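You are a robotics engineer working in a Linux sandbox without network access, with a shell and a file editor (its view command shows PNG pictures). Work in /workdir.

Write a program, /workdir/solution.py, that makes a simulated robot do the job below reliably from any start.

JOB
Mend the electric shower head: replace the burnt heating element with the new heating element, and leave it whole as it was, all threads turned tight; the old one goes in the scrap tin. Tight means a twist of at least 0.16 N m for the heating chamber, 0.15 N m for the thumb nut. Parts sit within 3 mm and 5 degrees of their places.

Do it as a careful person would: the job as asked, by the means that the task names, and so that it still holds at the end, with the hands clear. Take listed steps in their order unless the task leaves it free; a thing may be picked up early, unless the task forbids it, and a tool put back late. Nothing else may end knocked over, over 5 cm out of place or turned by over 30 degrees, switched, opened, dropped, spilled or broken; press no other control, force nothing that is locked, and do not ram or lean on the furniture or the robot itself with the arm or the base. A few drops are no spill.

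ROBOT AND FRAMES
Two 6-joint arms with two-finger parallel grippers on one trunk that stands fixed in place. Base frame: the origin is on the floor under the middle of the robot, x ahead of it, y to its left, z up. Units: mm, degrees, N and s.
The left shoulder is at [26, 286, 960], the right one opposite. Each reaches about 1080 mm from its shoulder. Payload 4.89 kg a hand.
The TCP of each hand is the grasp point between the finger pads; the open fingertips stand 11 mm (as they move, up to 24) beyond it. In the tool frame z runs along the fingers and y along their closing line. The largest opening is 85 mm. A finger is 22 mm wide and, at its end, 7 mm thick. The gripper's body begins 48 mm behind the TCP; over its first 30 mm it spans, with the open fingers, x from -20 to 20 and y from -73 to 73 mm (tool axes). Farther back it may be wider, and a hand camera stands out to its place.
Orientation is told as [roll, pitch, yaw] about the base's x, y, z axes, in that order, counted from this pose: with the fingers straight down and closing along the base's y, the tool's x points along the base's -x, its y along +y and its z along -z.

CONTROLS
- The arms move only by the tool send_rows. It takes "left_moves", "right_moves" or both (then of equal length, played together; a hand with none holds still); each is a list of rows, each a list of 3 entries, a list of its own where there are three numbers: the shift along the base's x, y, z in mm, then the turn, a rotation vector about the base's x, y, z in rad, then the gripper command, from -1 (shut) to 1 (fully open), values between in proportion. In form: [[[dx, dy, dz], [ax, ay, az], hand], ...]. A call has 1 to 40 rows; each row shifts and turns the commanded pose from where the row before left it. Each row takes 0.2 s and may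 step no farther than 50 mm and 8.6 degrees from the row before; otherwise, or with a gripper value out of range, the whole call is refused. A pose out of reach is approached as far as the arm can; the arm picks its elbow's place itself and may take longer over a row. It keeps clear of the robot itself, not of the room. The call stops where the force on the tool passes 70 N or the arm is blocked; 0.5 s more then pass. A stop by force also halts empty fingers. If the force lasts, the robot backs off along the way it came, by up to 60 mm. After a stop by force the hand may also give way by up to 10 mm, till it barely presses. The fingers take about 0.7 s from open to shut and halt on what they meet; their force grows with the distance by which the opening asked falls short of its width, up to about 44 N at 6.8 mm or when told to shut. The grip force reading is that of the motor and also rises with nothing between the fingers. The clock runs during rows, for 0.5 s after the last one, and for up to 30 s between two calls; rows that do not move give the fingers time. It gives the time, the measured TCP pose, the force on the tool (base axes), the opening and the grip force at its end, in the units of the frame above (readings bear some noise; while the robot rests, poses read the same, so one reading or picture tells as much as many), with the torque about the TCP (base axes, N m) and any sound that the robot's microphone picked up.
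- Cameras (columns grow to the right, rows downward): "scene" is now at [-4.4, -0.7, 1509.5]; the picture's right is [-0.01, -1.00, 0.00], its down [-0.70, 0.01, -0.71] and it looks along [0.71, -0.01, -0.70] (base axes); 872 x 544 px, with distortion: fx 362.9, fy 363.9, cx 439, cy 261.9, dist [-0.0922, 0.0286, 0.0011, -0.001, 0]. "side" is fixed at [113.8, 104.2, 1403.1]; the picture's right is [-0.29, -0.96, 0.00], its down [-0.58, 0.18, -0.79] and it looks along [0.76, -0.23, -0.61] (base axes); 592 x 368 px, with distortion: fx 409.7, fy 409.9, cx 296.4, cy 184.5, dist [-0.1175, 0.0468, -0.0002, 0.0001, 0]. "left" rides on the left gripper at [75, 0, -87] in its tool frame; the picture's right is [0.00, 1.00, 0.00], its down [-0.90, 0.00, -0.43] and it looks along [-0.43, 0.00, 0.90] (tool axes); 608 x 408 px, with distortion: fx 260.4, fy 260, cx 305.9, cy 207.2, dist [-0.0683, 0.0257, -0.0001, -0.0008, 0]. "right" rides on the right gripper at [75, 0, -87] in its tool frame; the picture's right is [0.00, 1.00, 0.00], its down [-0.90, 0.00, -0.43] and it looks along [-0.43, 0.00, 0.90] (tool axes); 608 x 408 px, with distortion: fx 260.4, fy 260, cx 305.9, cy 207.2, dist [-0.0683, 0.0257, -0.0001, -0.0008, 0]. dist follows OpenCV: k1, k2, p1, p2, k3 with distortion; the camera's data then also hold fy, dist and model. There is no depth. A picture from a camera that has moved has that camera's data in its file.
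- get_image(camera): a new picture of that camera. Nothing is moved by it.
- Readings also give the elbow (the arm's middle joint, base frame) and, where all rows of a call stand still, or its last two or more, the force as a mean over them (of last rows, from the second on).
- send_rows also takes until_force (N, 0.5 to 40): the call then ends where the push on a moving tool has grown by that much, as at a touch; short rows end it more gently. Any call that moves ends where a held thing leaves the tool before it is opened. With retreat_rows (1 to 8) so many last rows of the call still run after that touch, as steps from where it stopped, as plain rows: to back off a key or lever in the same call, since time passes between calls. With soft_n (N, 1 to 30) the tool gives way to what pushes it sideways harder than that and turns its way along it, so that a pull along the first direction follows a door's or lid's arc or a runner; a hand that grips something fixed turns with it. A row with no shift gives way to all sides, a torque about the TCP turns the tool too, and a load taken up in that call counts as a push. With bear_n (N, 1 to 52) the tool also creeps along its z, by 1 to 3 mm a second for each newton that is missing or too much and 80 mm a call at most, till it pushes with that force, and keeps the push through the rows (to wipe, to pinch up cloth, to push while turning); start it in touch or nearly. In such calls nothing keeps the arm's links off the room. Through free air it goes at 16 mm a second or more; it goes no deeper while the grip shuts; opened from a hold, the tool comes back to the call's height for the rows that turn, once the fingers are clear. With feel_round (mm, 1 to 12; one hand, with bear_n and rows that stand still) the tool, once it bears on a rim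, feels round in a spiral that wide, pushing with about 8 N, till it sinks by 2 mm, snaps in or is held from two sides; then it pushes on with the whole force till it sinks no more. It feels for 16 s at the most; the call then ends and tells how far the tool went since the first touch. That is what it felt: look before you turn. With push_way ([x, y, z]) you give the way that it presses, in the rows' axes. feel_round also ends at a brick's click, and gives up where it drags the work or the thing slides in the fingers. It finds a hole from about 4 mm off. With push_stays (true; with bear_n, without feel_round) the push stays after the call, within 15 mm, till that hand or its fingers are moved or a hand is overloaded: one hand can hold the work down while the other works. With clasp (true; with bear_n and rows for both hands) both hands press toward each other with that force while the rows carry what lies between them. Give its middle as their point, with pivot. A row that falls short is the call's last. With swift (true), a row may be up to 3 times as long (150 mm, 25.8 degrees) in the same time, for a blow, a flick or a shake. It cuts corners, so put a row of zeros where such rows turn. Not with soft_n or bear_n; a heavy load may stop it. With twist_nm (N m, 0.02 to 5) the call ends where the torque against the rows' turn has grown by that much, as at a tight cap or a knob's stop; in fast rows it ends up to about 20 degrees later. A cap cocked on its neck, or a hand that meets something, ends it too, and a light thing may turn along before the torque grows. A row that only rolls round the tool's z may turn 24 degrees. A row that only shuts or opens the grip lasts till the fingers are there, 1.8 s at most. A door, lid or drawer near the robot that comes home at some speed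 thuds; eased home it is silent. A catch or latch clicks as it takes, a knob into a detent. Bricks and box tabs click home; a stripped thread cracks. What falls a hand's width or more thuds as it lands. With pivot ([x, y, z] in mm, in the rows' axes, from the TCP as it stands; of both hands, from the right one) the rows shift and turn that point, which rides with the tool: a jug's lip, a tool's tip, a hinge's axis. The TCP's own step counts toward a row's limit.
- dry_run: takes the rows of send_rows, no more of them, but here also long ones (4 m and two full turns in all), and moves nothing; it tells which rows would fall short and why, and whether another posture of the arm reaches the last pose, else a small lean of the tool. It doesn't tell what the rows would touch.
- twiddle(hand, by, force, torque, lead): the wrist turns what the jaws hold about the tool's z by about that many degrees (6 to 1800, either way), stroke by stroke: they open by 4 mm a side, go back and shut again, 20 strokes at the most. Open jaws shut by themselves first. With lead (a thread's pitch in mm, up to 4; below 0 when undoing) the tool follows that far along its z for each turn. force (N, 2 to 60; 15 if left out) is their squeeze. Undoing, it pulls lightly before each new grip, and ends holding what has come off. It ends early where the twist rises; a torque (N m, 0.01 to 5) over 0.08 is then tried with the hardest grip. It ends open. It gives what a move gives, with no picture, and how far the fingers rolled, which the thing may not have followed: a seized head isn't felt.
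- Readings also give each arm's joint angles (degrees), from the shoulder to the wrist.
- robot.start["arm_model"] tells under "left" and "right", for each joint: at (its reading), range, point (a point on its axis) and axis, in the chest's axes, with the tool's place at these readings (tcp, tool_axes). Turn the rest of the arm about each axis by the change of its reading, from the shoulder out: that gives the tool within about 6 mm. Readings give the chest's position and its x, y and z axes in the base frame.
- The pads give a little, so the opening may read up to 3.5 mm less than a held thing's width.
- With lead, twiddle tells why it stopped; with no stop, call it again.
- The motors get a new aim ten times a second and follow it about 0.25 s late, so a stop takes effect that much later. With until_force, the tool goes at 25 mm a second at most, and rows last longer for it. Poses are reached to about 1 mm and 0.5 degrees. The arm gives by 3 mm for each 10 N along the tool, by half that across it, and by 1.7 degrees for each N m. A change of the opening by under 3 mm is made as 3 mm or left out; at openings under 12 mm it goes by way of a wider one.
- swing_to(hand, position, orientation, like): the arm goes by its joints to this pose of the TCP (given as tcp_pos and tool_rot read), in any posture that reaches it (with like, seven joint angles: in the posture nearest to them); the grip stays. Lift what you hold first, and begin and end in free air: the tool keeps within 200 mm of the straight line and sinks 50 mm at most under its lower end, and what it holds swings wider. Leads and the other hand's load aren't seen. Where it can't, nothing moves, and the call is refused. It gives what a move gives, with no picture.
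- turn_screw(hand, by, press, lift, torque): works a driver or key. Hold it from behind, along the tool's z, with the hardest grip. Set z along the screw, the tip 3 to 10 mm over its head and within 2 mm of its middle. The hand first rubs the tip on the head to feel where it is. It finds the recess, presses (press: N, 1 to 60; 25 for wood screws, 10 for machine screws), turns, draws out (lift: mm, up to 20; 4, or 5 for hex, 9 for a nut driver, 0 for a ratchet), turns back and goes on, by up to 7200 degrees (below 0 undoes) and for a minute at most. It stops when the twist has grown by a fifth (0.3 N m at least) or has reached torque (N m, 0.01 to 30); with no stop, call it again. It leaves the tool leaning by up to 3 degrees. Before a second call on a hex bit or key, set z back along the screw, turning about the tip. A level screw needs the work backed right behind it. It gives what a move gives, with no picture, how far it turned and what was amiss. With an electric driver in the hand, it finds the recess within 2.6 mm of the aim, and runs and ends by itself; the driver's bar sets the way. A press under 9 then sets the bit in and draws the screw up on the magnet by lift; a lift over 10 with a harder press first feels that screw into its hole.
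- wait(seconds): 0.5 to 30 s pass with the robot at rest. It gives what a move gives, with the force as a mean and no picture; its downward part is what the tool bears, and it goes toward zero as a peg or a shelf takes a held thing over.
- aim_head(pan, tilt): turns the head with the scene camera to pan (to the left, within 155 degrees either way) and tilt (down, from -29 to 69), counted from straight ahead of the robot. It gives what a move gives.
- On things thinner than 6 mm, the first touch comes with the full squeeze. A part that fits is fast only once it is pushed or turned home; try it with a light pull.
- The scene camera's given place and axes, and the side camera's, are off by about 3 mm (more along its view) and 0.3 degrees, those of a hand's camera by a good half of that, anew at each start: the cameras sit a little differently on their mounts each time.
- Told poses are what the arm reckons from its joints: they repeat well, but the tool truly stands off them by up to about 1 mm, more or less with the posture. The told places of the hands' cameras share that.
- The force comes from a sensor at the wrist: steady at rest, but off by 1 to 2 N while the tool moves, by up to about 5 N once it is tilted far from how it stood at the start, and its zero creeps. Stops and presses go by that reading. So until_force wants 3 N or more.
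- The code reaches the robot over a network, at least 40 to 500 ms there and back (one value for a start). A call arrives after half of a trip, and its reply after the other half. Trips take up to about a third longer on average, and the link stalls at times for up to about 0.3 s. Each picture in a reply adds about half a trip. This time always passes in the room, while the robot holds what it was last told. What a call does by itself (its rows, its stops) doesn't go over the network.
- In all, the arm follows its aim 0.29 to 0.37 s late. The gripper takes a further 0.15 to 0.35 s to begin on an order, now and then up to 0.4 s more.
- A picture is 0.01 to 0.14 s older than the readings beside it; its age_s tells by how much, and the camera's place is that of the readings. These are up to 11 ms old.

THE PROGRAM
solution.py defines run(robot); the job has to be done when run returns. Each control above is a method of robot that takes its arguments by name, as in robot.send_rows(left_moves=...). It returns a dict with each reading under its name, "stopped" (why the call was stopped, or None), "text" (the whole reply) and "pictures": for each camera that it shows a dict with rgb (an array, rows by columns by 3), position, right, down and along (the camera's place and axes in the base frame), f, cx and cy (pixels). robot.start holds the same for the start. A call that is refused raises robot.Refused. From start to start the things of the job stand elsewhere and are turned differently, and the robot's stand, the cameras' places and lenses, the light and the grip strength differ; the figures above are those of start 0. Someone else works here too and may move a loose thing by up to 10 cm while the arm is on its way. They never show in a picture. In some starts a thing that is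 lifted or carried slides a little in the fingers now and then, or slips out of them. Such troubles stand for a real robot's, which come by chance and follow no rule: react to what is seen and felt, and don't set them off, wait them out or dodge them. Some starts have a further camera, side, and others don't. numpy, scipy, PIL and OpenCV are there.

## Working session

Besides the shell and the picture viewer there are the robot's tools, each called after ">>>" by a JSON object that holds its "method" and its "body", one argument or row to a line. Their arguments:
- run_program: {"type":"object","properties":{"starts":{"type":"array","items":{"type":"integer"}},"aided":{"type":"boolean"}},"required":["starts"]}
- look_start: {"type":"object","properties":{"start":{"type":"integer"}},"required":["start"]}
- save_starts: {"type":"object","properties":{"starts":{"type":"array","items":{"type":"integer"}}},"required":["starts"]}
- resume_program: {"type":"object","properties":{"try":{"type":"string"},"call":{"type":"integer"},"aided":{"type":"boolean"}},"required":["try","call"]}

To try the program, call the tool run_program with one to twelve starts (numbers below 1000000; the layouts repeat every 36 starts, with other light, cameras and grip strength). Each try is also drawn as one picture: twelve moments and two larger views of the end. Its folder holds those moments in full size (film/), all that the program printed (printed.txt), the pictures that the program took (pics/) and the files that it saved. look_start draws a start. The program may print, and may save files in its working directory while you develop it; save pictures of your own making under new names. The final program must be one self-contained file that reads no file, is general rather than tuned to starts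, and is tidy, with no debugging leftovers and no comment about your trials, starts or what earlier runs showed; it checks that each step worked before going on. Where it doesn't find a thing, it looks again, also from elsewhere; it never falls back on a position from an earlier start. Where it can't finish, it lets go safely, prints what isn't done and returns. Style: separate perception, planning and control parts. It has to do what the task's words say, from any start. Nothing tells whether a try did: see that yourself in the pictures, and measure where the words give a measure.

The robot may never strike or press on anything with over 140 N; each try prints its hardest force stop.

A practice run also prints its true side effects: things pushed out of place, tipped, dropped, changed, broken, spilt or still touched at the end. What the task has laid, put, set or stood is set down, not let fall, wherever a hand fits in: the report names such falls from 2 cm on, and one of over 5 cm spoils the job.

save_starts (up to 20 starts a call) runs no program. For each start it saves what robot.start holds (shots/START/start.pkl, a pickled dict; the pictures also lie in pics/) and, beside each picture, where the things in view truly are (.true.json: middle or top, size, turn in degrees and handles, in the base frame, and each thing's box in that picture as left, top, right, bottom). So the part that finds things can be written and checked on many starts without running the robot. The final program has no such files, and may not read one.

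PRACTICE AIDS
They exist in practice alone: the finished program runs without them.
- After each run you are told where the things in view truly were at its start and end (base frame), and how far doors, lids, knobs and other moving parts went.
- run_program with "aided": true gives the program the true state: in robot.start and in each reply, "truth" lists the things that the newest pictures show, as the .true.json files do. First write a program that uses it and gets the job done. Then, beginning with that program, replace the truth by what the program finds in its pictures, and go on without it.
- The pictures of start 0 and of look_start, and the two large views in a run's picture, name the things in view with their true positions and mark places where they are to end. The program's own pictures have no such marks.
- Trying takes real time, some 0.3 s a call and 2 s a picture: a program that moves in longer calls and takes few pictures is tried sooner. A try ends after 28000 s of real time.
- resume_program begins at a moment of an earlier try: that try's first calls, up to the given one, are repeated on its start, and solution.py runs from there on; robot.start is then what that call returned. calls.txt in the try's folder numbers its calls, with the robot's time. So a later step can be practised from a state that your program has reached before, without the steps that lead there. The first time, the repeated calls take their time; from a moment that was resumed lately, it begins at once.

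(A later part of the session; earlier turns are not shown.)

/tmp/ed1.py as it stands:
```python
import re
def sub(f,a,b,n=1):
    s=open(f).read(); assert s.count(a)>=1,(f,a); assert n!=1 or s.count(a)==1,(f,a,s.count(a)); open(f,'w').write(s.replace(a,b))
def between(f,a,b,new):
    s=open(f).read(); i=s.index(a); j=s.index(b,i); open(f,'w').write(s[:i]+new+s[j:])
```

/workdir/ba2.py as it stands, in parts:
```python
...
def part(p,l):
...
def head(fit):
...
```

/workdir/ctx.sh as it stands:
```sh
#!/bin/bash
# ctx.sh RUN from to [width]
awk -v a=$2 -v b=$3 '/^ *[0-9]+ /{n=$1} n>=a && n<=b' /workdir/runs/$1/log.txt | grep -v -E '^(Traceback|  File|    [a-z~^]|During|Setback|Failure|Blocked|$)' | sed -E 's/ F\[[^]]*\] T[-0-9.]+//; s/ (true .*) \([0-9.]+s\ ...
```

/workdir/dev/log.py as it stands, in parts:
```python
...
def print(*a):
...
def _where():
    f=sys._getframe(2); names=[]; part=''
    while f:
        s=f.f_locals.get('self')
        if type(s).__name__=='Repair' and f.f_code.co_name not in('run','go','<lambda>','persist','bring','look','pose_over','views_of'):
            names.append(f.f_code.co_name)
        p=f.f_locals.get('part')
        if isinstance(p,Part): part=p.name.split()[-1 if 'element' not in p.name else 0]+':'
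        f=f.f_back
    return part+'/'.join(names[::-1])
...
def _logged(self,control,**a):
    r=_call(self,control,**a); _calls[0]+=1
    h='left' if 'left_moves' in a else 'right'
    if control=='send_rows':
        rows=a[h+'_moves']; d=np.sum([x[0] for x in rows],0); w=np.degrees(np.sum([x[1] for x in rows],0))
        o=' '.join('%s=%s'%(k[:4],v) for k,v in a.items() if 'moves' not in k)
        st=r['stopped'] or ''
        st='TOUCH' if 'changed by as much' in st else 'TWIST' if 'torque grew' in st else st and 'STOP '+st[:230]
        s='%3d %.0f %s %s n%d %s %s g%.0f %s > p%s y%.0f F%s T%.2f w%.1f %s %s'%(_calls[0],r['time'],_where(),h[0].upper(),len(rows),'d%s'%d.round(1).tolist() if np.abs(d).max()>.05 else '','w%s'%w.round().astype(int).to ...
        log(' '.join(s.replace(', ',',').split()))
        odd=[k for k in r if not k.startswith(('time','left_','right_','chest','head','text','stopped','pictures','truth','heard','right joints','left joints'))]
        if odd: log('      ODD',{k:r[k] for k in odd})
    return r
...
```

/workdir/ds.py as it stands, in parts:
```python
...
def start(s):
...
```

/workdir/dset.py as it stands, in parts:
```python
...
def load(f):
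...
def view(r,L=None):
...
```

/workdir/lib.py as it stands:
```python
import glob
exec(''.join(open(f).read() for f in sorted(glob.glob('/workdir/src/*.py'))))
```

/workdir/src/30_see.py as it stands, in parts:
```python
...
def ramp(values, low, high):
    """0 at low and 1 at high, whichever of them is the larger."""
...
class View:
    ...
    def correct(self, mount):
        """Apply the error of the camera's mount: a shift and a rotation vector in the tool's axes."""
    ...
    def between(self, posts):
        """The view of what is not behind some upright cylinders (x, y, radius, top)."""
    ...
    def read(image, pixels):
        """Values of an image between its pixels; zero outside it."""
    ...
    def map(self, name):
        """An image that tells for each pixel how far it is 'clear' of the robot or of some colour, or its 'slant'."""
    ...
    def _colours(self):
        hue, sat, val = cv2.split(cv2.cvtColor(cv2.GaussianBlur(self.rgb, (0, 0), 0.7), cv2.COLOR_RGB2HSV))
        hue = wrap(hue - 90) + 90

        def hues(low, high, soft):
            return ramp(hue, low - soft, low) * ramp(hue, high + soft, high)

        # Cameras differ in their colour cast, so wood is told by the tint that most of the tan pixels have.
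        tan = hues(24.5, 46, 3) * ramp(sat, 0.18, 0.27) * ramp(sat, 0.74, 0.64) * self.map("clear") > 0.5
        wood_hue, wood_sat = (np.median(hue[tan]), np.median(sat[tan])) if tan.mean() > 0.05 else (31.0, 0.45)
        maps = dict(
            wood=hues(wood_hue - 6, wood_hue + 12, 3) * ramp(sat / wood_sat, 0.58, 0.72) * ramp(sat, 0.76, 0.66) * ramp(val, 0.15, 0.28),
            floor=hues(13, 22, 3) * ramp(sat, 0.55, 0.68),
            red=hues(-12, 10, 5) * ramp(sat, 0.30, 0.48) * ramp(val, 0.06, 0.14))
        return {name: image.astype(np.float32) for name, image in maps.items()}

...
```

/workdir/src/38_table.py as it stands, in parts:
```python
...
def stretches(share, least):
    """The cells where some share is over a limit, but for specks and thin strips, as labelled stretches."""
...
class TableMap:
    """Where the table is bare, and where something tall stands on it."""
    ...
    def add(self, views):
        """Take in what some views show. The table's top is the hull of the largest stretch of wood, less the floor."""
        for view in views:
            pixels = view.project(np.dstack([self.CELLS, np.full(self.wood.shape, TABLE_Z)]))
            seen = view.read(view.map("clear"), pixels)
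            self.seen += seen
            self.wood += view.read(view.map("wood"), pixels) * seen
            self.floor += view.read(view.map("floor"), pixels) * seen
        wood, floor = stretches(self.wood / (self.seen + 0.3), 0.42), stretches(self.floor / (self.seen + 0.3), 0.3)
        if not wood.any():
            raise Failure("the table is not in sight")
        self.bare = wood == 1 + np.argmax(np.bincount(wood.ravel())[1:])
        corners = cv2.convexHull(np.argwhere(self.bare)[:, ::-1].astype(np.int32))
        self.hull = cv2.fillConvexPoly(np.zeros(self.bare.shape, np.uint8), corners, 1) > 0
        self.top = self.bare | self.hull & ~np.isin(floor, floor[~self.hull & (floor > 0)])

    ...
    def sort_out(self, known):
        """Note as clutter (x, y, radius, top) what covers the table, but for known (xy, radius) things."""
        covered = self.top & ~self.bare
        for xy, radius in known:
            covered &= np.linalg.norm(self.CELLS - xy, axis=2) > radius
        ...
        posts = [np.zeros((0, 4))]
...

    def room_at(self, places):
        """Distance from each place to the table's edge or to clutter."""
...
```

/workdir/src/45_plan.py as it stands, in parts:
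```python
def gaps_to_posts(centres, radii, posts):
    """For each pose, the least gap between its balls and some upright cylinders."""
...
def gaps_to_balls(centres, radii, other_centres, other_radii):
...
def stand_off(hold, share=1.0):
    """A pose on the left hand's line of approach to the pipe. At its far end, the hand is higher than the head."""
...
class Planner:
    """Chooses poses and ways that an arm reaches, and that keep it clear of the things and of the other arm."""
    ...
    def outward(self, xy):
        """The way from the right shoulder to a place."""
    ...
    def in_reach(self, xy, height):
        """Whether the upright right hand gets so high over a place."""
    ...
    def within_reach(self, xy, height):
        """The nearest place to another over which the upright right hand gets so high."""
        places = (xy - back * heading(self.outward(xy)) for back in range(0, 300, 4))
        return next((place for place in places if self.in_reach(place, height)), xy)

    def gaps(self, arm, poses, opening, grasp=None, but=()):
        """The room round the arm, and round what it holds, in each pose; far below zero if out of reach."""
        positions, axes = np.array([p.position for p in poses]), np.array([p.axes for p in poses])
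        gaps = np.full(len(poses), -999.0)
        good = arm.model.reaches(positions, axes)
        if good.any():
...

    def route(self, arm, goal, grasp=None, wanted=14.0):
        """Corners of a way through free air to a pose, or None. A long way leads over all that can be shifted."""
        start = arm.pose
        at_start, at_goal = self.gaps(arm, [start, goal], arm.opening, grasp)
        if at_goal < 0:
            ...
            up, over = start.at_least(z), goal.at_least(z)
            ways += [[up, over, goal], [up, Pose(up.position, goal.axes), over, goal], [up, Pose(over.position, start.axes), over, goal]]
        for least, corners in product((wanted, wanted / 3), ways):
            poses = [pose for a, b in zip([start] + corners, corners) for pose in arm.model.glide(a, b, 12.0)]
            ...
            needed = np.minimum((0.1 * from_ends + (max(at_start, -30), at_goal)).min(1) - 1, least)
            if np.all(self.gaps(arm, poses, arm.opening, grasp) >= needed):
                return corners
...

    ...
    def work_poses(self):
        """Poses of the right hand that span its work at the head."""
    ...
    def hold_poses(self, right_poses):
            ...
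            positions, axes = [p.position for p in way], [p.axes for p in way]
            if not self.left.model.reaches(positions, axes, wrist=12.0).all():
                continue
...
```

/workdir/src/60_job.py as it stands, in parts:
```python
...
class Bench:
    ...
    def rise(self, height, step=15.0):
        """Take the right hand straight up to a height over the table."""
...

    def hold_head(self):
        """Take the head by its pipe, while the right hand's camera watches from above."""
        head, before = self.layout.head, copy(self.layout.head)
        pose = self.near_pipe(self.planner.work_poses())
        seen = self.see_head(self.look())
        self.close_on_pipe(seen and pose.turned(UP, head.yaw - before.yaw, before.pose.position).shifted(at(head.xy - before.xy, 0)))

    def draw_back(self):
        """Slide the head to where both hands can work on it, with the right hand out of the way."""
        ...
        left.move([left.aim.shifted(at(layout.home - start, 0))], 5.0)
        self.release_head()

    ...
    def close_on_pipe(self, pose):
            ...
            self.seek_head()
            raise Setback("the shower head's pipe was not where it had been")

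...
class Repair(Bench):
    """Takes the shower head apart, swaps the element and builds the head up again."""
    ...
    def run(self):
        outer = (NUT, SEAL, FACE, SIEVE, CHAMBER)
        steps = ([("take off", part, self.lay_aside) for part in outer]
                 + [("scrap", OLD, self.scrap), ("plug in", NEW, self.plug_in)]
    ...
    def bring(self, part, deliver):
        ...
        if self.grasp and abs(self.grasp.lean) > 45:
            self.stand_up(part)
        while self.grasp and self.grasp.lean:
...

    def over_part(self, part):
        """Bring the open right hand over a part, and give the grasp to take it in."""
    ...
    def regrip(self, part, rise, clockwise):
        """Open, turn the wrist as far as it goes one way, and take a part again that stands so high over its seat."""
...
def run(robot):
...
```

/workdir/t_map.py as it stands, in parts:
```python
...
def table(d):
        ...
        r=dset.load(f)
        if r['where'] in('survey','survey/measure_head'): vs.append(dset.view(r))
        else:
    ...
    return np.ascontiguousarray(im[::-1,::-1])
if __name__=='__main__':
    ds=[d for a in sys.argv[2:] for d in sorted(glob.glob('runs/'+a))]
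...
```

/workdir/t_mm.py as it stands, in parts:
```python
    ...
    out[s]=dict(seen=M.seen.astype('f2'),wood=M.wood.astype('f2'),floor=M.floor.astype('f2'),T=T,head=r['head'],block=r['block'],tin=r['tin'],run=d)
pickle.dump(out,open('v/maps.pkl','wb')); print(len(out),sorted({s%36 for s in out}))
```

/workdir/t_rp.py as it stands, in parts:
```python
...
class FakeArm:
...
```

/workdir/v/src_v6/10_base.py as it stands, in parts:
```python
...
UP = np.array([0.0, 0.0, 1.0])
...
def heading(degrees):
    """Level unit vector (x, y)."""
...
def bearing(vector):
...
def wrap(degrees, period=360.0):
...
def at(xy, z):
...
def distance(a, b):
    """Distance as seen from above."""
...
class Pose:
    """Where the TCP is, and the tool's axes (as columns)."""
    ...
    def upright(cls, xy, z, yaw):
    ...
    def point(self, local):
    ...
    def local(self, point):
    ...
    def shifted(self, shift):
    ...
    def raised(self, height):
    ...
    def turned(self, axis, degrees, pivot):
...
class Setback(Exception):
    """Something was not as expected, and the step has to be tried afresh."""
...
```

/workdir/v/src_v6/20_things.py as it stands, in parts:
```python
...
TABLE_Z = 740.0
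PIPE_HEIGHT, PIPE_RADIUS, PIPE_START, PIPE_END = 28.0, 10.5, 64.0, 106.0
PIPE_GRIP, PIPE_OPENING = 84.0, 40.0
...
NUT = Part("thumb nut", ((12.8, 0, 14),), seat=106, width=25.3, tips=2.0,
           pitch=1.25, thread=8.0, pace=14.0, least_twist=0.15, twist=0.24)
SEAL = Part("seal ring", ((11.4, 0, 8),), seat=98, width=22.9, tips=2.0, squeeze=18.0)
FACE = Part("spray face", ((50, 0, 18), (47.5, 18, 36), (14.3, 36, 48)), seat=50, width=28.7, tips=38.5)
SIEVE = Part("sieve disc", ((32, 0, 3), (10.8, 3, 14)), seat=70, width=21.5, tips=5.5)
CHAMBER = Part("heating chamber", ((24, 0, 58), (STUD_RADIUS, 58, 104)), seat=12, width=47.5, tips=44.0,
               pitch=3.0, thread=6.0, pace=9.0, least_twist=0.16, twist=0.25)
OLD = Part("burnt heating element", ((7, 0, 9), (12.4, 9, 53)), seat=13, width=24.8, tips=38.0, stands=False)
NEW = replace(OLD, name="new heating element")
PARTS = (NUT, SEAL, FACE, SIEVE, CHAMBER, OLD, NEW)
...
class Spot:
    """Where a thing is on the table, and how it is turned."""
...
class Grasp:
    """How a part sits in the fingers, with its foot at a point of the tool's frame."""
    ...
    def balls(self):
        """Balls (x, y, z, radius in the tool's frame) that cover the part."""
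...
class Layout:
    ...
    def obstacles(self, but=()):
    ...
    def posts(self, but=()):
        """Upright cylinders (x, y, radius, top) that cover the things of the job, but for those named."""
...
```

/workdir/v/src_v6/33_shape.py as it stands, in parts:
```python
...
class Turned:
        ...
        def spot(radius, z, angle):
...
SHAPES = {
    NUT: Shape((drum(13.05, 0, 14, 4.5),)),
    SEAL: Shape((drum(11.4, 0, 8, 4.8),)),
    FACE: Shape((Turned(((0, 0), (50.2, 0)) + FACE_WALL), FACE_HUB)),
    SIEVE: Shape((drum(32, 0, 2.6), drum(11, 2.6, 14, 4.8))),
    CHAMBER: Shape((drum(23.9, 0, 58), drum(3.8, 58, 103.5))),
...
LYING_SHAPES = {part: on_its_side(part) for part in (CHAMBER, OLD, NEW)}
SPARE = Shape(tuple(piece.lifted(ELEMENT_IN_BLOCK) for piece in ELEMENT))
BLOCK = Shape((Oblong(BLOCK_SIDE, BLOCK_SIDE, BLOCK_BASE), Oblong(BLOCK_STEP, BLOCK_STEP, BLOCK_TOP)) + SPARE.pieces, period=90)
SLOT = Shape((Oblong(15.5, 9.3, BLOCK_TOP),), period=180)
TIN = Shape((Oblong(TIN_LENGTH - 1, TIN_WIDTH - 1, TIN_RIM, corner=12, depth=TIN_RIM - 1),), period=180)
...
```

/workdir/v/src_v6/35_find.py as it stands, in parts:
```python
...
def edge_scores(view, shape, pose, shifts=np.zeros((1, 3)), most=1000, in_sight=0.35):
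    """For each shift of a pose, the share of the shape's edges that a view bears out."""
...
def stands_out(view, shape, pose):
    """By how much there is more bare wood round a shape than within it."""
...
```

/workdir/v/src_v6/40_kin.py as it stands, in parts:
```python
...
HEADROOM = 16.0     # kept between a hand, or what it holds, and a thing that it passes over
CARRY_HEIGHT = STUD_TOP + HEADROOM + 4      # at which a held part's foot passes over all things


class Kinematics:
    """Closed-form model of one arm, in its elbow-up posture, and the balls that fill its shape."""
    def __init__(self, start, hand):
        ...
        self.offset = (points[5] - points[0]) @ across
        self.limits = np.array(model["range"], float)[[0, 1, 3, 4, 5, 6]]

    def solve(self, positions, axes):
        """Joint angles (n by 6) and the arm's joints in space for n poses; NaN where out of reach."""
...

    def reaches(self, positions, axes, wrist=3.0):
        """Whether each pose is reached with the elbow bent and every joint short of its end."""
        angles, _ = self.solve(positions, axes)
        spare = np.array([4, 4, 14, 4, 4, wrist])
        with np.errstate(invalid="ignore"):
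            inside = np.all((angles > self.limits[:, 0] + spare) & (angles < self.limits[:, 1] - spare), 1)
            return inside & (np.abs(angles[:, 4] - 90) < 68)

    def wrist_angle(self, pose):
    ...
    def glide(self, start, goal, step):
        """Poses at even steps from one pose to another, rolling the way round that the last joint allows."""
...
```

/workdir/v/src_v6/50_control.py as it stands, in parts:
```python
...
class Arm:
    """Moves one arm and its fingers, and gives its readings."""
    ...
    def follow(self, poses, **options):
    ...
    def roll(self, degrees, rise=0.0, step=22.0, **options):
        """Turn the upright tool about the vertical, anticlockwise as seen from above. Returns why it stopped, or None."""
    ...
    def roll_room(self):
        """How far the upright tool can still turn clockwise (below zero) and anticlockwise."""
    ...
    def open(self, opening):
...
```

View /workdir/v/m1.png

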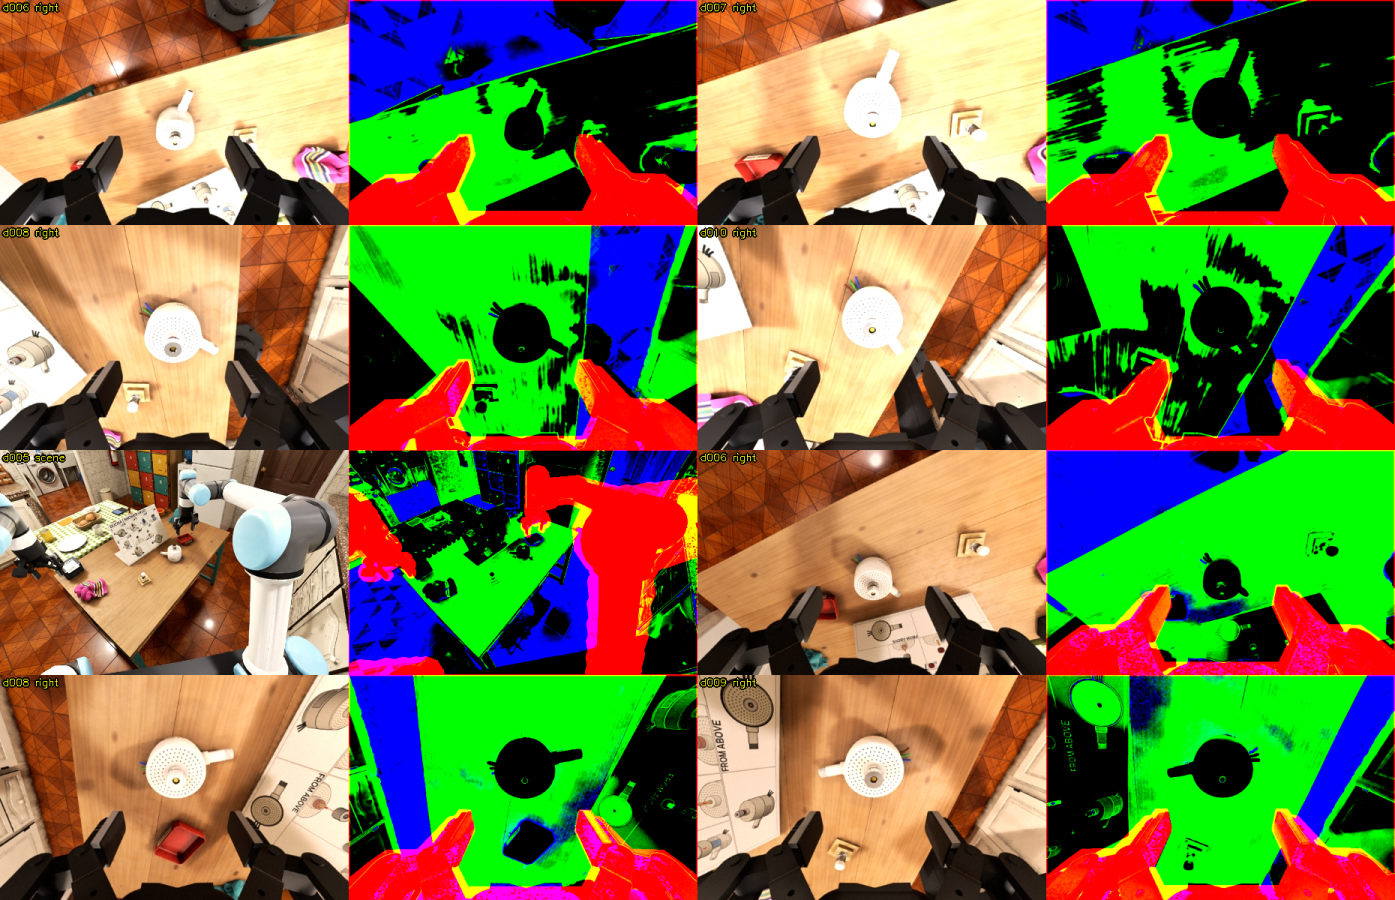

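```bash
cd /workdir; cat > /tmp/e4.py <<'E'
import sys; sys.path.insert(0,'/tmp')
from ed1 import *
S='/workdir/src/30_see.py'; T='/workdir/src/38_table.py'
between(S,"        # Cameras differ in their colour cast","            floor=",'''        # Cameras differ in their colour cast, so wood is told by the tint that most of the tan pixels have.
        # Where it is overexposed, it turns pale and yellow.
        tan = hues(24.5, 46, 3) * ramp(sat, 0.18, 0.27) * ramp(sat, 0.74, 0.64) * self.map("clear") > 0.5
        wood_hue, wood_sat = (np.median(hue[tan]), np.median(sat[tan])) if tan.mean() > 0.05 else (31.0, 0.45)
        tint = sat / wood_sat / (1 - 0.5 * ramp(val, 0.94, 1.0))
        maps = dict(
            wood=hues(min(wood_hue - 6, 26), 61, 3) * ramp(tint, 0.58, 0.72) * ramp(sat, 0.76, 0.66) * ramp(val, 0.15, 0.28),
''')
sub(T,'''        wood, floor = stretches(self.wood / (self.seen + 0.3), 0.42), stretches(self.floor / (self.seen + 0.3), 0.3)
''','''        wood = stretches(self.wood / (self.seen - self.floor / 2 + 0.3), 0.42)     # in deep shadow it looks like the floor
        floor = stretches(self.floor / (self.seen + 0.3), 0.3)
''')
E
python3 /tmp/e4.py; cat > t_so.py <<'E'
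import dset,glob,sys,pickle,types
import lib
old=types.ModuleType('old'); sys.modules['old']=old; exec(''.join(open(f).read() for f in sorted(glob.glob('/workdir/v/src_v6/*.py'))),old.__dict__)
import numpy as np
res=[]
for d in sorted(glob.glob('runs/02[015]_*')):
    for f in sorted(glob.glob(d+'/d*.pkl'))[14::3]:
        r=pickle.load(open(f,'rb'))
        if r['camera']!='right' or not r['laid'] or r['held']: continue
        r=dset.load(f); out=[]
        for L in (old,lib):
            v=dset.view(r,L).correct(r['mount']); o=[]
            for p in L.PARTS:
                if p.name in r['laid'] and p.name in r['truth'] and L.distance(r['laid'][p.name],r['truth'][p.name]['centre'])<4:
                    pose=L.Spot(r['laid'][p.name]).pose
                    if L.edge_scores(v,L.SHAPES[p],pose,in_sight=.8)[0]>.4: o.append((p.name,L.stands_out(v,L.SHAPES[p],pose)))
            out.append(o)
        res+=[(f[5:],a[0],a[1],b[1]) for a,b in zip(*out)]
for n in sorted({r[1] for r in res}):
    a=np.array([r[2:] for r in res if r[1]==n]); print(n,len(a),'old',np.percentile(a[:,0],[1,5,25,50]).round(2),(a[:,0]<.5).mean().round(3),'new',np.percentile(a[:,1],[1,5,25,50]).round(2),(a[:,1]<.5).mean().round(3))
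print([(r[0],r[1][-5:],round(float(r[2]),2),round(float(r[3]),2)) for r in sorted(res,key=lambda r:r[3])[:14]])
E
python3 t_so.py; python3 t_map.py 4 020_start145 022_start2 025_start320 025_start319 021_start205 021_start207 022_start20 022_start18
```

```text
heating chamber 53 old [0.33 0.56 0.83 0.87] 0.057 new [0.13 0.5  0.77 0.83] 0.057
seal ring 195 old [0.65 0.81 0.94 0.97] 0.005 new [0.53 0.84 0.96 0.97] 0.01
sieve disc 99 old [0.68 0.82 0.97 0.98] 0.01 new [0.68 0.88 0.97 0.98] 0.0
spray face 89 old [0.44 0.56 0.88 0.94] 0.034 new [0.45 0.73 0.9  0.96] 0.034
thumb nut 226 old [-0.03  0.17  0.73  0.91] 0.142 new [0.31 0.56 0.81 0.95] 0.031
[('021_start8/d048.pkl', ' ring', 0.01, 0.05), ('020_start27/d030.pkl', 'amber', 0.44, 0.11), ('025_start315/d039.pkl', 'b nut', 0.12, 0.12), ('025_start315/d030.pkl', 'amber', 0.21, 0.15), ('025_start315/d033.pkl', 'b nut', 0.77, 0.2), ('021_start204/d051.pkl', 'b nut', -0.24, 0.31), ('025_start319/d051.pkl', 'b nut', -0.33, 0.32), ('021_start203/d039.pkl', ' face', 0.61, 0.38), ('021_start210/d030.pkl', 'amber', 0.63, 0.43), ('020_start19/d048.pkl', 'b nut', 0.09, 0.45), ('021_start210/d030.pkl', ' face', 0.46, 0.46), ('025_start318/d030.pkl', ' face', 0.45, 0.46), ('020_start19/d021.pkl', 'b nut', 0.21, 0.47), ('025_start321/d030.pkl', 'b nut', 0.46, 0.47)]
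```

View /workdir/v/m1.png

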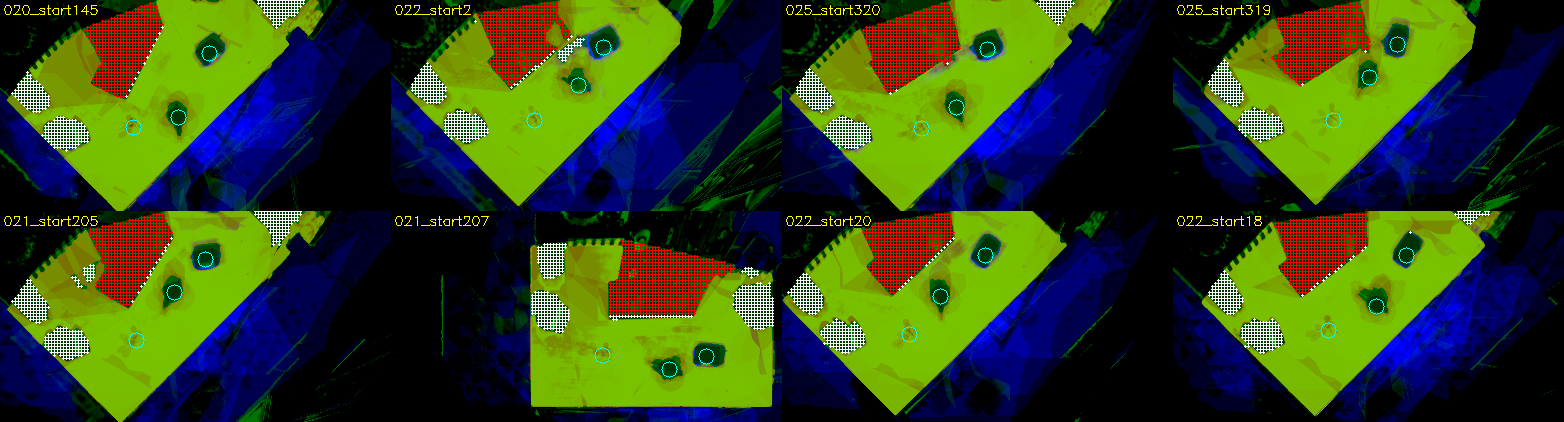

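```bash
cd /workdir; cat > /tmp/e5.py <<'E'
import sys; sys.path.insert(0,'/tmp')
from ed1 import *
T='/workdir/src/38_table.py'; P='/workdir/src/45_plan.py'; K='/workdir/src/40_kin.py'
between(T,"        wood = stretches(","        if not wood.any()",'''        wood, floor = stretches(self.wood / (self.seen + 0.3), 0.42), stretches(self.floor / (self.seen + 0.3), 0.3)
''')
sub(T,"        covered = self.top & ~self.bare\n","        covered = self.top & ~self.bare & (self.wood + self.floor <= 0.6 * self.seen)     # wood in deep shadow looks like floor\n")
sub(K,'''    def reaches(self, positions, axes, wrist=3.0):
        """Whether each pose is reached with the elbow bent and every joint short of its end."""
        angles, _ = self.solve(positions, axes)
        spare = np.array([4, 4, 14, 4, 4, wrist])
        with np.errstate(invalid="ignore"):
            inside = np.all((angles > self.limits[:, 0] + spare) & (angles < self.limits[:, 1] - spare), 1)
            return inside & (np.abs(angles[:, 4] - 90) < 68)
''','''    def reaches(self, positions, axes, spare=AT_EASE):
        """Whether each pose is reached with every joint so far short of its end."""
        angles, _ = self.solve(positions, axes)
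        with np.errstate(invalid="ignore"):
            return np.all((angles > self.limits[:, 0] + spare) & (angles < self.limits[:, 1] - spare), 1)

    def drawn_in(self, pose):
        """A pose shifted level toward the shoulder till it is reached; unchanged if that does not help."""
        shifts = np.outer(np.arange(0, 300, 4), at(heading(bearing(self.shoulder - pose.position)), 0))
        return pose.shifted(shifts[np.argmax(self.reaches(pose.position + shifts, [pose.axes] * len(shifts)))])
''')
sub(K,'''        self.limits = np.array(model["range"], float)[[0, 1, 3, 4, 5, 6]]
''','''        self.limits = np.array(model["range"], float)[[0, 1, 3, 4, 5, 6]]
        self.limits[4] = (18, 162)      # beyond these, two axes of the wrist come into line
''')
sub(K,'''at which a held part's foot passes over all things
''','''at which a held part's foot passes over all things
AT_EASE = np.array([4, 4, 14, 4, 4, 3])     # left of each joint's range in a pose that is aimed for
IN_PASSING = AT_EASE / 2
''')
sub(P,"self.left.model.reaches(positions, axes, wrist=12.0)","self.left.model.reaches(positions, axes, AT_EASE * (1, 1, 1, 1, 1, 4))")
sub(P,'''        places = (xy - back * heading(self.outward(xy)) for back in range(0, 300, 4))
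        return next((place for place in places if self.in_reach(place, height)), xy)
''','''        return self.right.model.drawn_in(Pose.upright(xy, TABLE_Z + height, self.outward(xy))).position[:2]
''')
sub(P,"def gaps(self, arm, poses, opening, grasp=None, but=()):","def gaps(self, arm, poses, opening, grasp=None, but=(), spare=AT_EASE):")
sub(P,"good = arm.model.reaches(positions, axes)","good = arm.model.reaches(positions, axes, spare)")
sub(P,"at_start, at_goal = self.gaps(arm, [start, goal], arm.opening, grasp)","at_start, at_goal = self.gaps(arm, [start, goal], arm.opening, grasp, spare=IN_PASSING)")
sub(P,'''            ways += [[up, over, goal], [up, Pose(up.position, goal.axes), over, goal], [up, Pose(over.position, start.axes), over, goal]]
''','''            for between in ([], [Pose(up.position, goal.axes)], [Pose(over.position, start.axes)]):
                ways.append([arm.model.drawn_in(corner) for corner in (up, *between, over)] + [goal])
''')
sub(P,"self.gaps(arm, poses, arm.opening, grasp) >= needed","self.gaps(arm, poses, arm.opening, grasp, spare=IN_PASSING) >= needed")
E
python3 /tmp/e5.py; ./mk.sh; cat > t_nw.py <<'E'
import sys,glob,pickle,ds,time
from lib import *
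from t_rp import FakeArm
for f in sorted(g for a in sys.argv[1:] for g in glob.glob('runs/%s/noway*.pkl'%a)):
    r=pickle.load(open(f,'rb')); st,_=ds.start(int(f.split('start')[1].split('/')[0])%36)
    arms={h:FakeArm(st,h,Pose(*a[:2]),a[2]) for h,a in r['arms'].items()}
    class L: tallest=r['tallest']; obstacles=staticmethod(lambda but=():r['obst'])
    g=r['grasp'] and Grasp(next(p for p in PARTS if p.name==r['grasp'][0]),*r['grasp'][1:])
    t=time.time(); w=Planner(L,arms).route(arms[r['hand']],Pose(*r['goal']),g,r['wanted'])
    print(f[5:],arms[r['hand']].pose.position.round(),w and [c.position.round().tolist() for c in w],'%.1fs'%(time.time()-t))
E
python3 t_nw.py '025*'
```

```text
1973 solution.py
025_start302/noway01.pkl [ 854. -209.  868.] [[854.0, -209.0, 922.0], [1052.0, -261.0, 922.0], [1056.0, -260.0, 867.0]] 0.0s
025_start302/noway02.pkl [ 853. -209.  938.] [[853.0, -209.0, 938.0], [1052.0, -261.0, 922.0], [1056.0, -260.0, 879.0]] 0.0s
025_start302/noway03.pkl [ 853. -209.  938.] [[853.0, -209.0, 938.0], [1052.0, -261.0, 922.0], [1056.0, -260.0, 891.0]] 0.0s
025_start302/noway04.pkl [ 853. -209.  938.] [[853.0, -209.0, 938.0], [1052.0, -261.0, 922.0], [1056.0, -260.0, 903.0]] 0.0s
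025_start302/noway05.pkl [ 853. -209.  938.] [[853.0, -209.0, 938.0], [1052.0, -261.0, 922.0], [1056.0, -260.0, 915.0]] 0.0s
025_start302/noway06.pkl [ 853. -209.  938.] [[853.0, -209.0, 938.0], [1048.0, -261.0, 927.0], [1056.0, -260.0, 927.0]] 0.0s
025_start320/noway01.pkl [ 918. -243.  960.] None 0.0s
```

```bash
cd /workdir; sed -i "s/if r\['where'\] in('survey','survey\/measure_head'): vs.append/if r['where'] in('survey','survey\/measure_head') or '016_' in d and len(vs)<11: vs.append/" t_map.py; python3 t_mm.py; cat > fuzz.py <<'E'
"""Kinematic stand-in for the robot: runs the whole job with true perception, to find planner dead ends."""
import sys,pickle,glob,time,traceback,os,ds
os.environ['OMP_NUM_THREADS']=os.environ['OPENBLAS_NUM_THREADS']='1'
import lib
from lib import *
MAPS=pickle.load(open('v/maps.pkl','rb')); W=None; VERB=False
def caller(n=2): return sys._getframe(n).f_code.co_name
def where():
    f=sys._getframe(1); names=[]; part=''
    while f:
        if isinstance(f.f_locals.get('self'),Repair) and f.f_code.co_name not in('run','<lambda>','persist','bring'): names.append(f.f_code.co_name)
        if isinstance(f.f_locals.get('part'),Part): part=f.f_locals['part'].name.split()[-1 if 'element' not in f.f_locals['part'].name else 0]+':'
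        f=f.f_back
    return part+'/'.join(names[::-1])
def note(s):
    W.notes.append(s)
    if VERB: print('   NOTE',s)
lib.print=lambda s:note(s[:70]+' @'+W.last)
class World: pass
class SimArm(Arm):
    def __init__(s,rig,hand):
        s.rig,s.hand=rig,hand; s.model=Kinematics(rig.readings,hand); s._pose=Arm.pose.fget(s); s._opening=85.; s.aim,s.asked,s.held_width=s._pose,85.,None
    pose=property(lambda s:s._pose); opening=property(lambda s:s._opening); lift=twist=0.0
    def tare(s): pass
    def ease(s): pass
    def open(s,o):
        s.asked=s._opening=min(o,85.); s.held_width=None
    def grip(s,width,squeeze=0.): s._opening=s.held_width=width; return True
    def tug(s): return caller()!='unscrew'
    def nudge(s,height,step=1.5,still=2):
        s.rig.heard='snap'
        if height>0: s.send([(UP*height,np.zeros(3))])
    def feel(s,goal,force,step=5.):
        touch=force in(3.5,4.0)
        r=s.follow(s.model.glide(s.aim,goal.raised(9) if touch else goal,15.))
        return touch or bool(r)
    def send(s,steps,still=0,**o):
        poses=[]; p=s.aim; W.last=where()
        for a,b in steps: p=Pose(p.position+a,Rotation.from_rotvec(b).as_matrix()@p.axes); poses.append(p)
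        if not poses: return None
        W.rows+=len(poses); pos,ax=np.array([q.position for q in poses]),np.array([q.axes for q in poses])
        ok=s.model.reaches(pos,ax,np.array([0,0,1,0,-12,0])); n=len(poses) if ok.all() else int(np.argmin(ok)); why=None if ok.all() else 'out of reach'
        if n:
            c,r=s.model.balls(pos[:n],ax[:n],s._opening,W.job.grasp if s.hand=='right' and s.held_width else None); other=s.rig.arms['left' if s.hand=='right' else 'right']
            g=gaps_to_balls(c,r,*other.balls())
            if g.min()<3 and 'stand_up' not in W.last: n=int(np.argmax(g<3)); why='meets other arm'
            if n:
                g=gaps_to_posts(c[:n],r,W.hard).min()
                if g<0: note('HIT leaflet %.0f %s @%s'%(g,s.hand,W.last))
                if caller(3)=='move' and caller(4) in('go','go_left','near_pipe','survey'):
                    g=gaps_to_posts(c[:n],r,true_layout().posts()).min()
                    if g<-3: note('HIT thing %.0f %s @%s'%(g,s.hand,W.last))
                s.aim=poses[n-1]; s._pose=s.aim.shifted(W.rng.normal(0,.35,3))
        if VERB: print(s.hand[0],W.last,len(poses),s.aim.position.round(),round(s.aim.yaw),why or '')
        if why: note('STOP %s %s @%s'%(s.hand,why,W.last)); s.aim=s._pose
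        return why
def true_layout():
    L=copy(W.job.layout); L.head=W.head; L.block=W.block; L.tin=W.tin; L.laid={p:W.laid.get(p,s) for p,s in L.laid.items()}; return L
class SimView:
    def __init__(s,pose): s.tool=pose
    def past(s,g): return s
    between=past
    def sees(s,xy):
        if s.tool is None: return True
        l=s.tool.local(at(xy,TABLE_Z+20))-(75,0,-87); z=l@(-.43,0,.9); return z>0 and abs(l[1]/z)<1.1 and -.75<l@(-.9,0,-.43)/z<.42
class SimRig(Rig):
    def __init__(s,robot): s.readings=dict(robot); s.arms={h:SimArm(s,h) for h in('left','right')}; s.heard=''; s.mount=None
    def first_views(s): return [SimView(None)]
    def look(s,c): return SimView(s.arms[c].pose if c=='right' else None)
    def face(s,xy): pass
lib.Rig=SimRig
def seen(spot): return Spot(spot.xy+W.rng.normal(0,.5,2),spot.yaw+W.rng.normal(0,.5),spot.lying)
def thing(shape):
    if shape in(BLOCK,SLOT,SPARE): return W.block
    if shape is TIN: return W.tin
    for d in(SHAPES,LYING_SHAPES):
        for p,sh in d.items():
            if sh is shape: return W.laid.get(p)
    return W.head
def f_near(view,shape,guess):
    t=thing(shape); return seen(t) if t and distance(t.xy,guess.xy)<9 and view.sees(t.xy) else None
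def f_in(t,views,tiles): return seen(t) if t and len(tiles) and np.abs(np.array(tiles)-t.xy).max(1).min()<36 and any(v.sees(t.xy) for v in views) else None
lib.find_near=f_near; lib.find_within=lambda v,sh,tiles,others=():f_in(thing(sh),v,tiles); lib.find_head=lambda v,tiles,f:f_in(W.head,[v],tiles)
lib.find_part=lambda v,p,tiles:f_in(W.laid.get(p),[v],tiles); lib.calibrate=lambda v,h,f:(seen(W.head),None); lib.find_held=lambda v,g:g
lib.find_seated=lambda v,h,p:None if caller()=='locate' else 0.; lib.lies_in_tin=lambda v,t:OLD not in W.laid
def add(self,views):
    self.seen,self.wood,self.floor=W.map; _add(self,[])
_add=TableMap.add; TableMap.add=add
def spin(self,part):
    self.regrip(part,0.,clockwise=False); self.right.roll(self.right.roll_room()[0]*W.rng.random())
Repair.screw_on=spin
def wrapm(cls,name,before=None,after=None):
    f=getattr(cls,name)
    def g(self,*a,**k):
        if before: before(self,*a)
        r=f(self,*a,**k)
        if after: after(self,*a)
        return r
    setattr(cls,name,g)
def put(self,top):
    if caller(3)=='lay_aside': W.laid[self.grasp.part]=Spot(self.right.pose.point(self.grasp.foot)[:2],0.)
wrapm(Repair,'let_go',before=put)
wrapm(Repair,'close_on',after=lambda self,g,p:W.laid.pop(g.part,None))
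def drawn(self):
    if self.left.held_width and caller(3)=='draw_back':
        new=Spot(self.left.pose.point(W.in_left.position)[:2],W.head.yaw+wrap(self.left.pose.yaw-W.left_yaw)); note('drew %.0f mm %.0f deg'%(distance(new.xy,W.head.xy),wrap(new.yaw-W.head.yaw))); W.head=new
def held(self,pose): W.in_left=Pose(self.left.pose.local(W.head.pose.position),None); W.left_yaw=self.left.pose.yaw
wrapm(Bench,'release_head',before=drawn); wrapm(Bench,'close_on_pipe',after=held)
def free_place(xy,radius,but,least,most):
    L=true_layout(); posts=np.concatenate([L.posts(but),L.table.clutter]); 
    if but==('head',): posts=posts[np.linalg.norm(posts[:,:2]-xy,axis=1)>100]
    if but==('block',) or but==('tin',): posts=posts[np.linalg.norm(posts[:,:2]-xy,axis=1)>77]
    if W.job.left.held_width:
        c,r=W.job.left.balls(); low=c[:,2]-r<TABLE_Z+60; posts=np.concatenate([posts,np.column_stack([c[low,:2],r[low],r[low]])])
    for _ in range(40):
        new=xy+heading(W.rng.uniform(0,360))*W.rng.uniform(least,most)
        if (np.linalg.norm(posts[:,:2]-new,axis=1)-posts[:,2]).min()>radius+W.margin and L.table.room_at(new)[0]>radius*.7+15: return new
    return xy
def meddle(key):
    def f(self,*a):
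        k=key if key!='part' else a[0]
        if W.move==k or W.move=='block' and k is NEW and NEW in self.layout.in_block:
            t={'head':W.head,'tin':W.tin,'block':W.block}.get(W.move) or W.laid.get(k)
            if t:
                r={'head':62,'tin':70,'block':48}.get(W.move) or k.radius
                new=free_place(t.xy,r,(W.move,),60,100); note('moved %s %s>%s'%(getattr(W.move,'name',W.move),t.xy.round(),new.round())); t.xy=new; W.move=None
    return f
wrapm(Repair,'over_part',before=meddle('part')); wrapm(Repair,'scrap',before=meddle('tin')); wrapm(Bench,'hold_head',before=meddle('head'))
def slipping(name):
    def f(self,part):
        if W.slip==(name,part):
            W.slip=None; right=self.right; self.rise(self.layout.tallest+HEADROOM+self.grasp.foot[2]); xy=free_place(right.pose.position[:2],max(part.radius,part.height/2*(part in LYING_SHAPES)),(),0,130)
            if np.any(xy!=right.pose.position[:2]):
                W.laid[part]=Spot(xy,W.rng.uniform(0,360),not part.stands or part is CHAMBER and W.rng.random()<.5); right.held_width=None
                note('slip %s %s lying %s'%(part.name,xy.round(),W.laid[part].lying)); raise Setback('slipped')
    return f
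for n in('lay_aside','put_on','scrap','plug_in'): wrapm(Repair,n,before=slipping(n))
_starts={}
def one(seed,jitter,trouble):
    global W
    W=World(); rng=W.rng=np.random.default_rng(seed); keys=sorted(MAPS); s=keys[seed%len(keys)]; m=MAPS[s]; W.notes=[]; W.rows=0; W.last=''; W.laid={}; W.margin=8
    if s not in _starts: _starts[s]={k:v for k,v in ds.start(s%36)[0].items() if k!='pictures'}
    seen_,wood,floor=(m[k].astype(float) for k in('seen','wood','floor'))
    for k,r in(('head',105),('tin',100)):
        near=(np.linalg.norm(TableMap.CELLS-m[k][0],axis=2)<r)&(floor<.4*seen_); wood[near]=seen_[near]
    W.map=seen_,wood,floor
    W.head,W.block,W.tin=(Spot(m[k][0]+rng.uniform(-1,1,2)*jitter*a,m[k][1]+rng.uniform(-1,1)*jitter*b) for k,a,b in(('head',1,1),('block',1,1),('tin',.7,1)))
    lf=m['T'].get('leaflet'); W.hard=np.zeros((0,4)) if not lf else np.array([(*Spot(lf['xy'],lf['yaw']).point(a,-72+.55*z,0)[:2],4,TABLE_Z+z) for a in range(-185,186,20) for z in range(15,266,25)])
    W.move=W.slip=None
    if trouble==1: W.move=[NUT,SEAL,FACE,SIEVE,CHAMBER,'head','head','head','tin','block'][rng.integers(10)]
    if trouble==2: W.slip=[(n,p) for n in('lay_aside','put_on') for p in PARTS[:5]].__add__([('scrap',OLD),('plug_in',NEW)])[rng.integers(12)]
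    t=time.time(); W.job=Repair(_starts[s]); W.job.run()
    bad=any(n.startswith('Stopped') for n in W.notes); odd=[n for n in W.notes if not n.startswith(('Setback: slipped',)) and 'not where it had been' not in n]
    out=[]
    for n in odd:
        if n not in out: out.append(n)
    print('FAIL' if bad else 'warn' if any(not n.startswith(('moved','slip')) for n in odd) else 'ok  ',seed,'L%d'%(s%36),'%.0fs'%(time.time()-t),W.rows,' | '.join(out),flush=True)
if __name__=='__main__':
    a,b,jitter,trouble=map(int,sys.argv[1:5]); VERB=a+1==b
    for seed in range(a,b): one(seed,jitter,trouble)
E
timeout 500 python3 fuzz.py 0 6 0 0
```

```text
48 [0, 1, 2, 3, 4, 5, 6, 7, 8, 9, 10, 11, 12, 13, 14, 15, 16, 17, 18, 19, 20, 21, 22, 23, 24, 25, 26, 27, 28, 29, 30, 31, 32, 33, 34]
ok   0 L0 19s 1180 
ok   1 L1 10s 1083 
FAIL 2 L2 6s 228 drew 0 mm 0 deg | STOP left meets other arm @nut:take_off/over_head/draw_back/g/release_head | Setback: the left hand was stopped on its way. @nut:take_off/over_head/draw_back/g/release_head | STOP left meets other arm @get_clear/g/release_head | Setback: the left hand was stopped on its way. @get_clear/g/release_head | Stopped: the left hand was stopped on its way. Not done: take off the  @get_clear/g/release_head | STOP left meets other arm @withdraw/g/release_head
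ok   3 L3 8s 1152 
ok   4 L4 16s 1130 
ok   5 L5 18s 1111 
```

```bash
cd /workdir; (python3 fuzz.py 0 24 0 0 > /tmp/fa.txt &  python3 fuzz.py 24 48 0 0 > /tmp/fb.txt; wait); cat /tmp/fa.txt /tmp/fb.txt | grep -v '^ok' | cut -c1-330; cat > t_hp2.py <<'E'
import fuzz,sys
from fuzz import *
class Done(BaseException): pass
def probe(self):
    L=self.layout; right_poses=self.work_poses(); head=L.head; print('head',head.xy,head.yaw,'in reach',self.in_reach(head.xy, CARRY_HEIGHT + FACE.hang))
    pipe, across = at(heading(head.yaw), 0), at(heading(head.yaw + 90), 0); grip = head.point(PIPE_GRIP, 0, PIPE_HEIGHT)
    centres, radii = self.right.model.balls([p.position for p in right_poses], [p.axes for p in right_poses], CHAMBER.width + 16)
    posts=L.obstacles(but=('pipe',)); rows=[]
    for lean, roll, flip in product(range(-12, 86, 4), range(-64, 65, 8), (0, 180)):
        pose = Pose.upright(grip, grip[2] + 13.0, head.yaw + flip).turned(across, lean, grip).turned(pipe, roll, grip)
        way = [stand_off(pose, share) for share in (0, 0.15, 0.3, 0.5, 1)]; positions, axes = [p.position for p in way], [p.axes for p in way]
        if not self.left.model.reaches(positions, axes, AT_EASE*(1,1,1,1,1,4)).all(): continue
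        balls, sizes = self.left.model.balls(positions, axes, PIPE_OPENING)
        tt = gaps_to_posts(balls, sizes, posts).min(); tb = (balls[..., 2] - sizes).min() - TABLE_Z
        tr = gaps_to_balls(balls[::2], sizes, centres, np.broadcast_to(radii, centres.shape[:2]))
        rows.append((min(tt - 4, tb - 1, tr.min() - 8),lean,roll,flip,tt,gaps_to_posts(balls, sizes, L.posts(('pipe',))).min(),tb,*tr,*self.left.model.solve(pose.position,pose.axes)[0][0]))
    for r in sorted(rows,reverse=True)[:8]: print(*np.round(r).astype(int))
    c=L.table.clutter; c=c[np.linalg.norm(c[:,:2]-head.point(150,0,0)[:2],axis=1)<150]; print(len(c),c[:6].tolist())
    raise Done
Planner.can_work=probe
for a in sys.argv[2:]:
    try: one(int(a),int(sys.argv[1]),0)
    except Done: pass
E
python3 t_hp2.py 0 2
```

```text
FAIL 2 L2 5s 228 drew 0 mm 0 deg | STOP left meets other arm @nut:take_off/over_head/draw_back/g/release_head | Setback: the left hand was stopped on its way. @nut:take_off/over_head/draw_back/g/release_head | STOP left meets other arm @get_clear/g/release_head | Setback: the left hand was stopped on its way. @get_clear/g/releas
head [ 828.09029698 -133.94820467] 66.30514355331076 in reach True
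0 32 -40 0 21 22 1 9 10 21 12 67 63 163 51 79
0 36 -40 0 12 22 1 14 19 26 11 68 61 161 47 77
-1 40 -40 0 4 22 0 20 26 31 11 69 59 158 42 75
-1 24 -40 180 3 22 1 16 12 11 15 65 65 167 60 -98
-2 28 -48 0 4 4 -1 22 19 21 13 67 67 178 54 81
-2 32 -48 0 13 13 -1 25 25 25 12 68 65 176 50 80
-2 36 -48 0 18 22 -1 29 32 30 11 70 63 173 45 78
-2 20 -40 180 10 22 1 12 7 6 16 64 66 168 65 -97
86 [[860.0, 140.0, 12.0, 830.0], [875.0, 125.0, 12.0, 830.0], [875.0, 140.0, 12.0, 843.7149075537046], [890.0, 110.0, 12.0, 830.0], [890.0, 125.0, 12.0, 847.1436344421309], [890.0, 140.0, 12.0, 866.5730868098791]]
```

```bash
cd /workdir; grep -H -E 'SAY Setback' runs/0{16,20,21,22,23,25}*/log.txt | grep -v FAKE | grep -E 'not where|slipped' | sed 's/runs\///; s/\/log.txt:SAY Setback://' | sort -u | cut -c1-100 | column -c 200; grep -H -o -E 'PIC d[0-9]+ [a-z]+ [^ ]+ .*NOW shower body [^|]*' runs/0{16,20,21,25}*/log.txt | sed -E 's/runs\///; s/\| NOW (spray|thumb|seal|heat|new|burnt|sieve)[^|]*//g' | awk '{k=$1; if(c[k]++<2) print}' | cut -c1-170 | head -30
```

```text
016_start8/log.txt:PIC d040 right bring(new)/plug_in(new)/hold_head | NOW shower body [676.0, -7.0, 765.0] tilt 0 yaw -101.0 
020_start108/log.txt:PIC d038 right new:plug_in/over_head/hold_head/seek_head/seek | NOW shower body [861.0,-88.0,765.0] tilt 0 yaw -20.0 bash: column: command not found
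```

```bash
cd /workdir; grep -H -E 'SAY Setback' runs/0{16,20,21,25}*/log.txt | grep -E 'not where|slipped' | sed 's/runs\///; s/\/log.txt:SAY Setback://' | sort -u | cut -c1-100; for r in 016_start8 020_start108; do grep -m1 -o 'true [a-z ]* \[[^]]*\] [-0-9.]*' <(grep find_head runs/$r/log.txt); done; grep -c 'close_on_pipe L.*unti\|hold_head L.*unti' runs/02[015]*/log.txt | awk -F: '{print $2}' | sort | uniq -c; ./ctx.sh 025_start316 100 118 190
```

```text
020_start108 the shower head's pipe was not where it had been.
025_start312 the seal ring was not where it had been.
025_start315 the sieve disc was not where it had been.
025_start316 what the right hand held has slipped out.
025_start317 what the right hand held has slipped out.
025_start321 the seal ring was not where it had been.
true spray face [816.0,-72.0] -20.0
      1 0
      3 1
     30 2
      1 3
      1 4
100 PIC d021 right face:take_off/over_head
101 240 face:take_off/close_on R n10 d[0.0,0.0,-45.5] g47 unti=8.0 > p[824.8,-122.4,851.4] y-47 w46.4
102 242 face:take_off/close_on R n2 g0 > p[824.9,-122.3,851.8] y-47 w28.8
103 244 face:take_off R n6 d[0.0,0.0,12.0] g0 > p[824.6,-122.5,863.9] y-47 w28.8
104 246 face:take_off/rise R n6 d[0.0,0.0,69.3] g0 > p[824.7,-122.6,933.0] y-47 w28.8
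105 250 face:lay_aside R n14 d[48.0,-204.0,-112.0] g0 > p[872.5,-326.3,821.1] y-47 w0.0 STOP stopped in row 14 (right hand): the held thing left the tool; the commanded pose is now the measu
SAY Setback: what the right hand held has slipped out.
106 251 get_clear R n2 g45 > p[872.4,-326.2,821.0] y-47 w44.8
107 253 get_clear/rise R n7 d[0.0,0.0,92.9] g45 > p[872.8,-326.1,914.2] y-47 w44.8
108 256 face:locate/seek_part/seek R n9 d[-29.5,-3.2,46.0] w[0,0,54] g45 > p[842.5,-329.4,959.8] y7 w44.8
109 PIC d022 right face:locate/seek_part/seek | NOW spray face [869.0,-330.0,764.0] tilt 0 yaw 19.0
    = find_part Spot(868.8,-330.3,-0.2) true spray face [869.0,-330.0] 19.0
110 259 face:locate/seek_part/seek/find R n11 d[12.5,26.2,0.0] w[0,0,-70] g45 > p[854.6,-303.2,960.3] y-64 w44.8
111 PIC d023 right face:locate/seek_part/seek/find
    = find_part Spot(868.8,-330.5,0.3) true spray face [869.0,-330.0] 19.0
112 261 face:pick_up R n2 g53 > p[854.9,-303.6,960.0] y-64 w52.7
113 264 face:pick_up/over_part/hover R n9 d[13.4,-27.1,-120.0] w[0,0,30] g53 > p[868.3,-330.3,839.6] y-34 w52.7
114 PIC d024 right face:pick_up/over_part/hover
    = find_near Spot(868.5,-330.4,0.8) true spray face [869.0,-330.0] 19.0
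115 266 face:pick_up/close_on R n8 d[-0.3,0.1,-37.5] g53 unti=8.0 > p[868.7,-330.2,802.0] y-34 w52.7
116 268 face:pick_up/close_on R n2 g0 > p[868.7,-330.2,802.1] y-34 w28.8
117 270 face:pick_up R n3 d[0.0,0.0,16.0] g0 > p[868.7,-330.0,817.9] y-34 w28.8
118 276 face:lay_aside R n24 d[-79.0,412.4,3.6] g0 > p[788.8,81.8,821.5] y-34 w28.8
```

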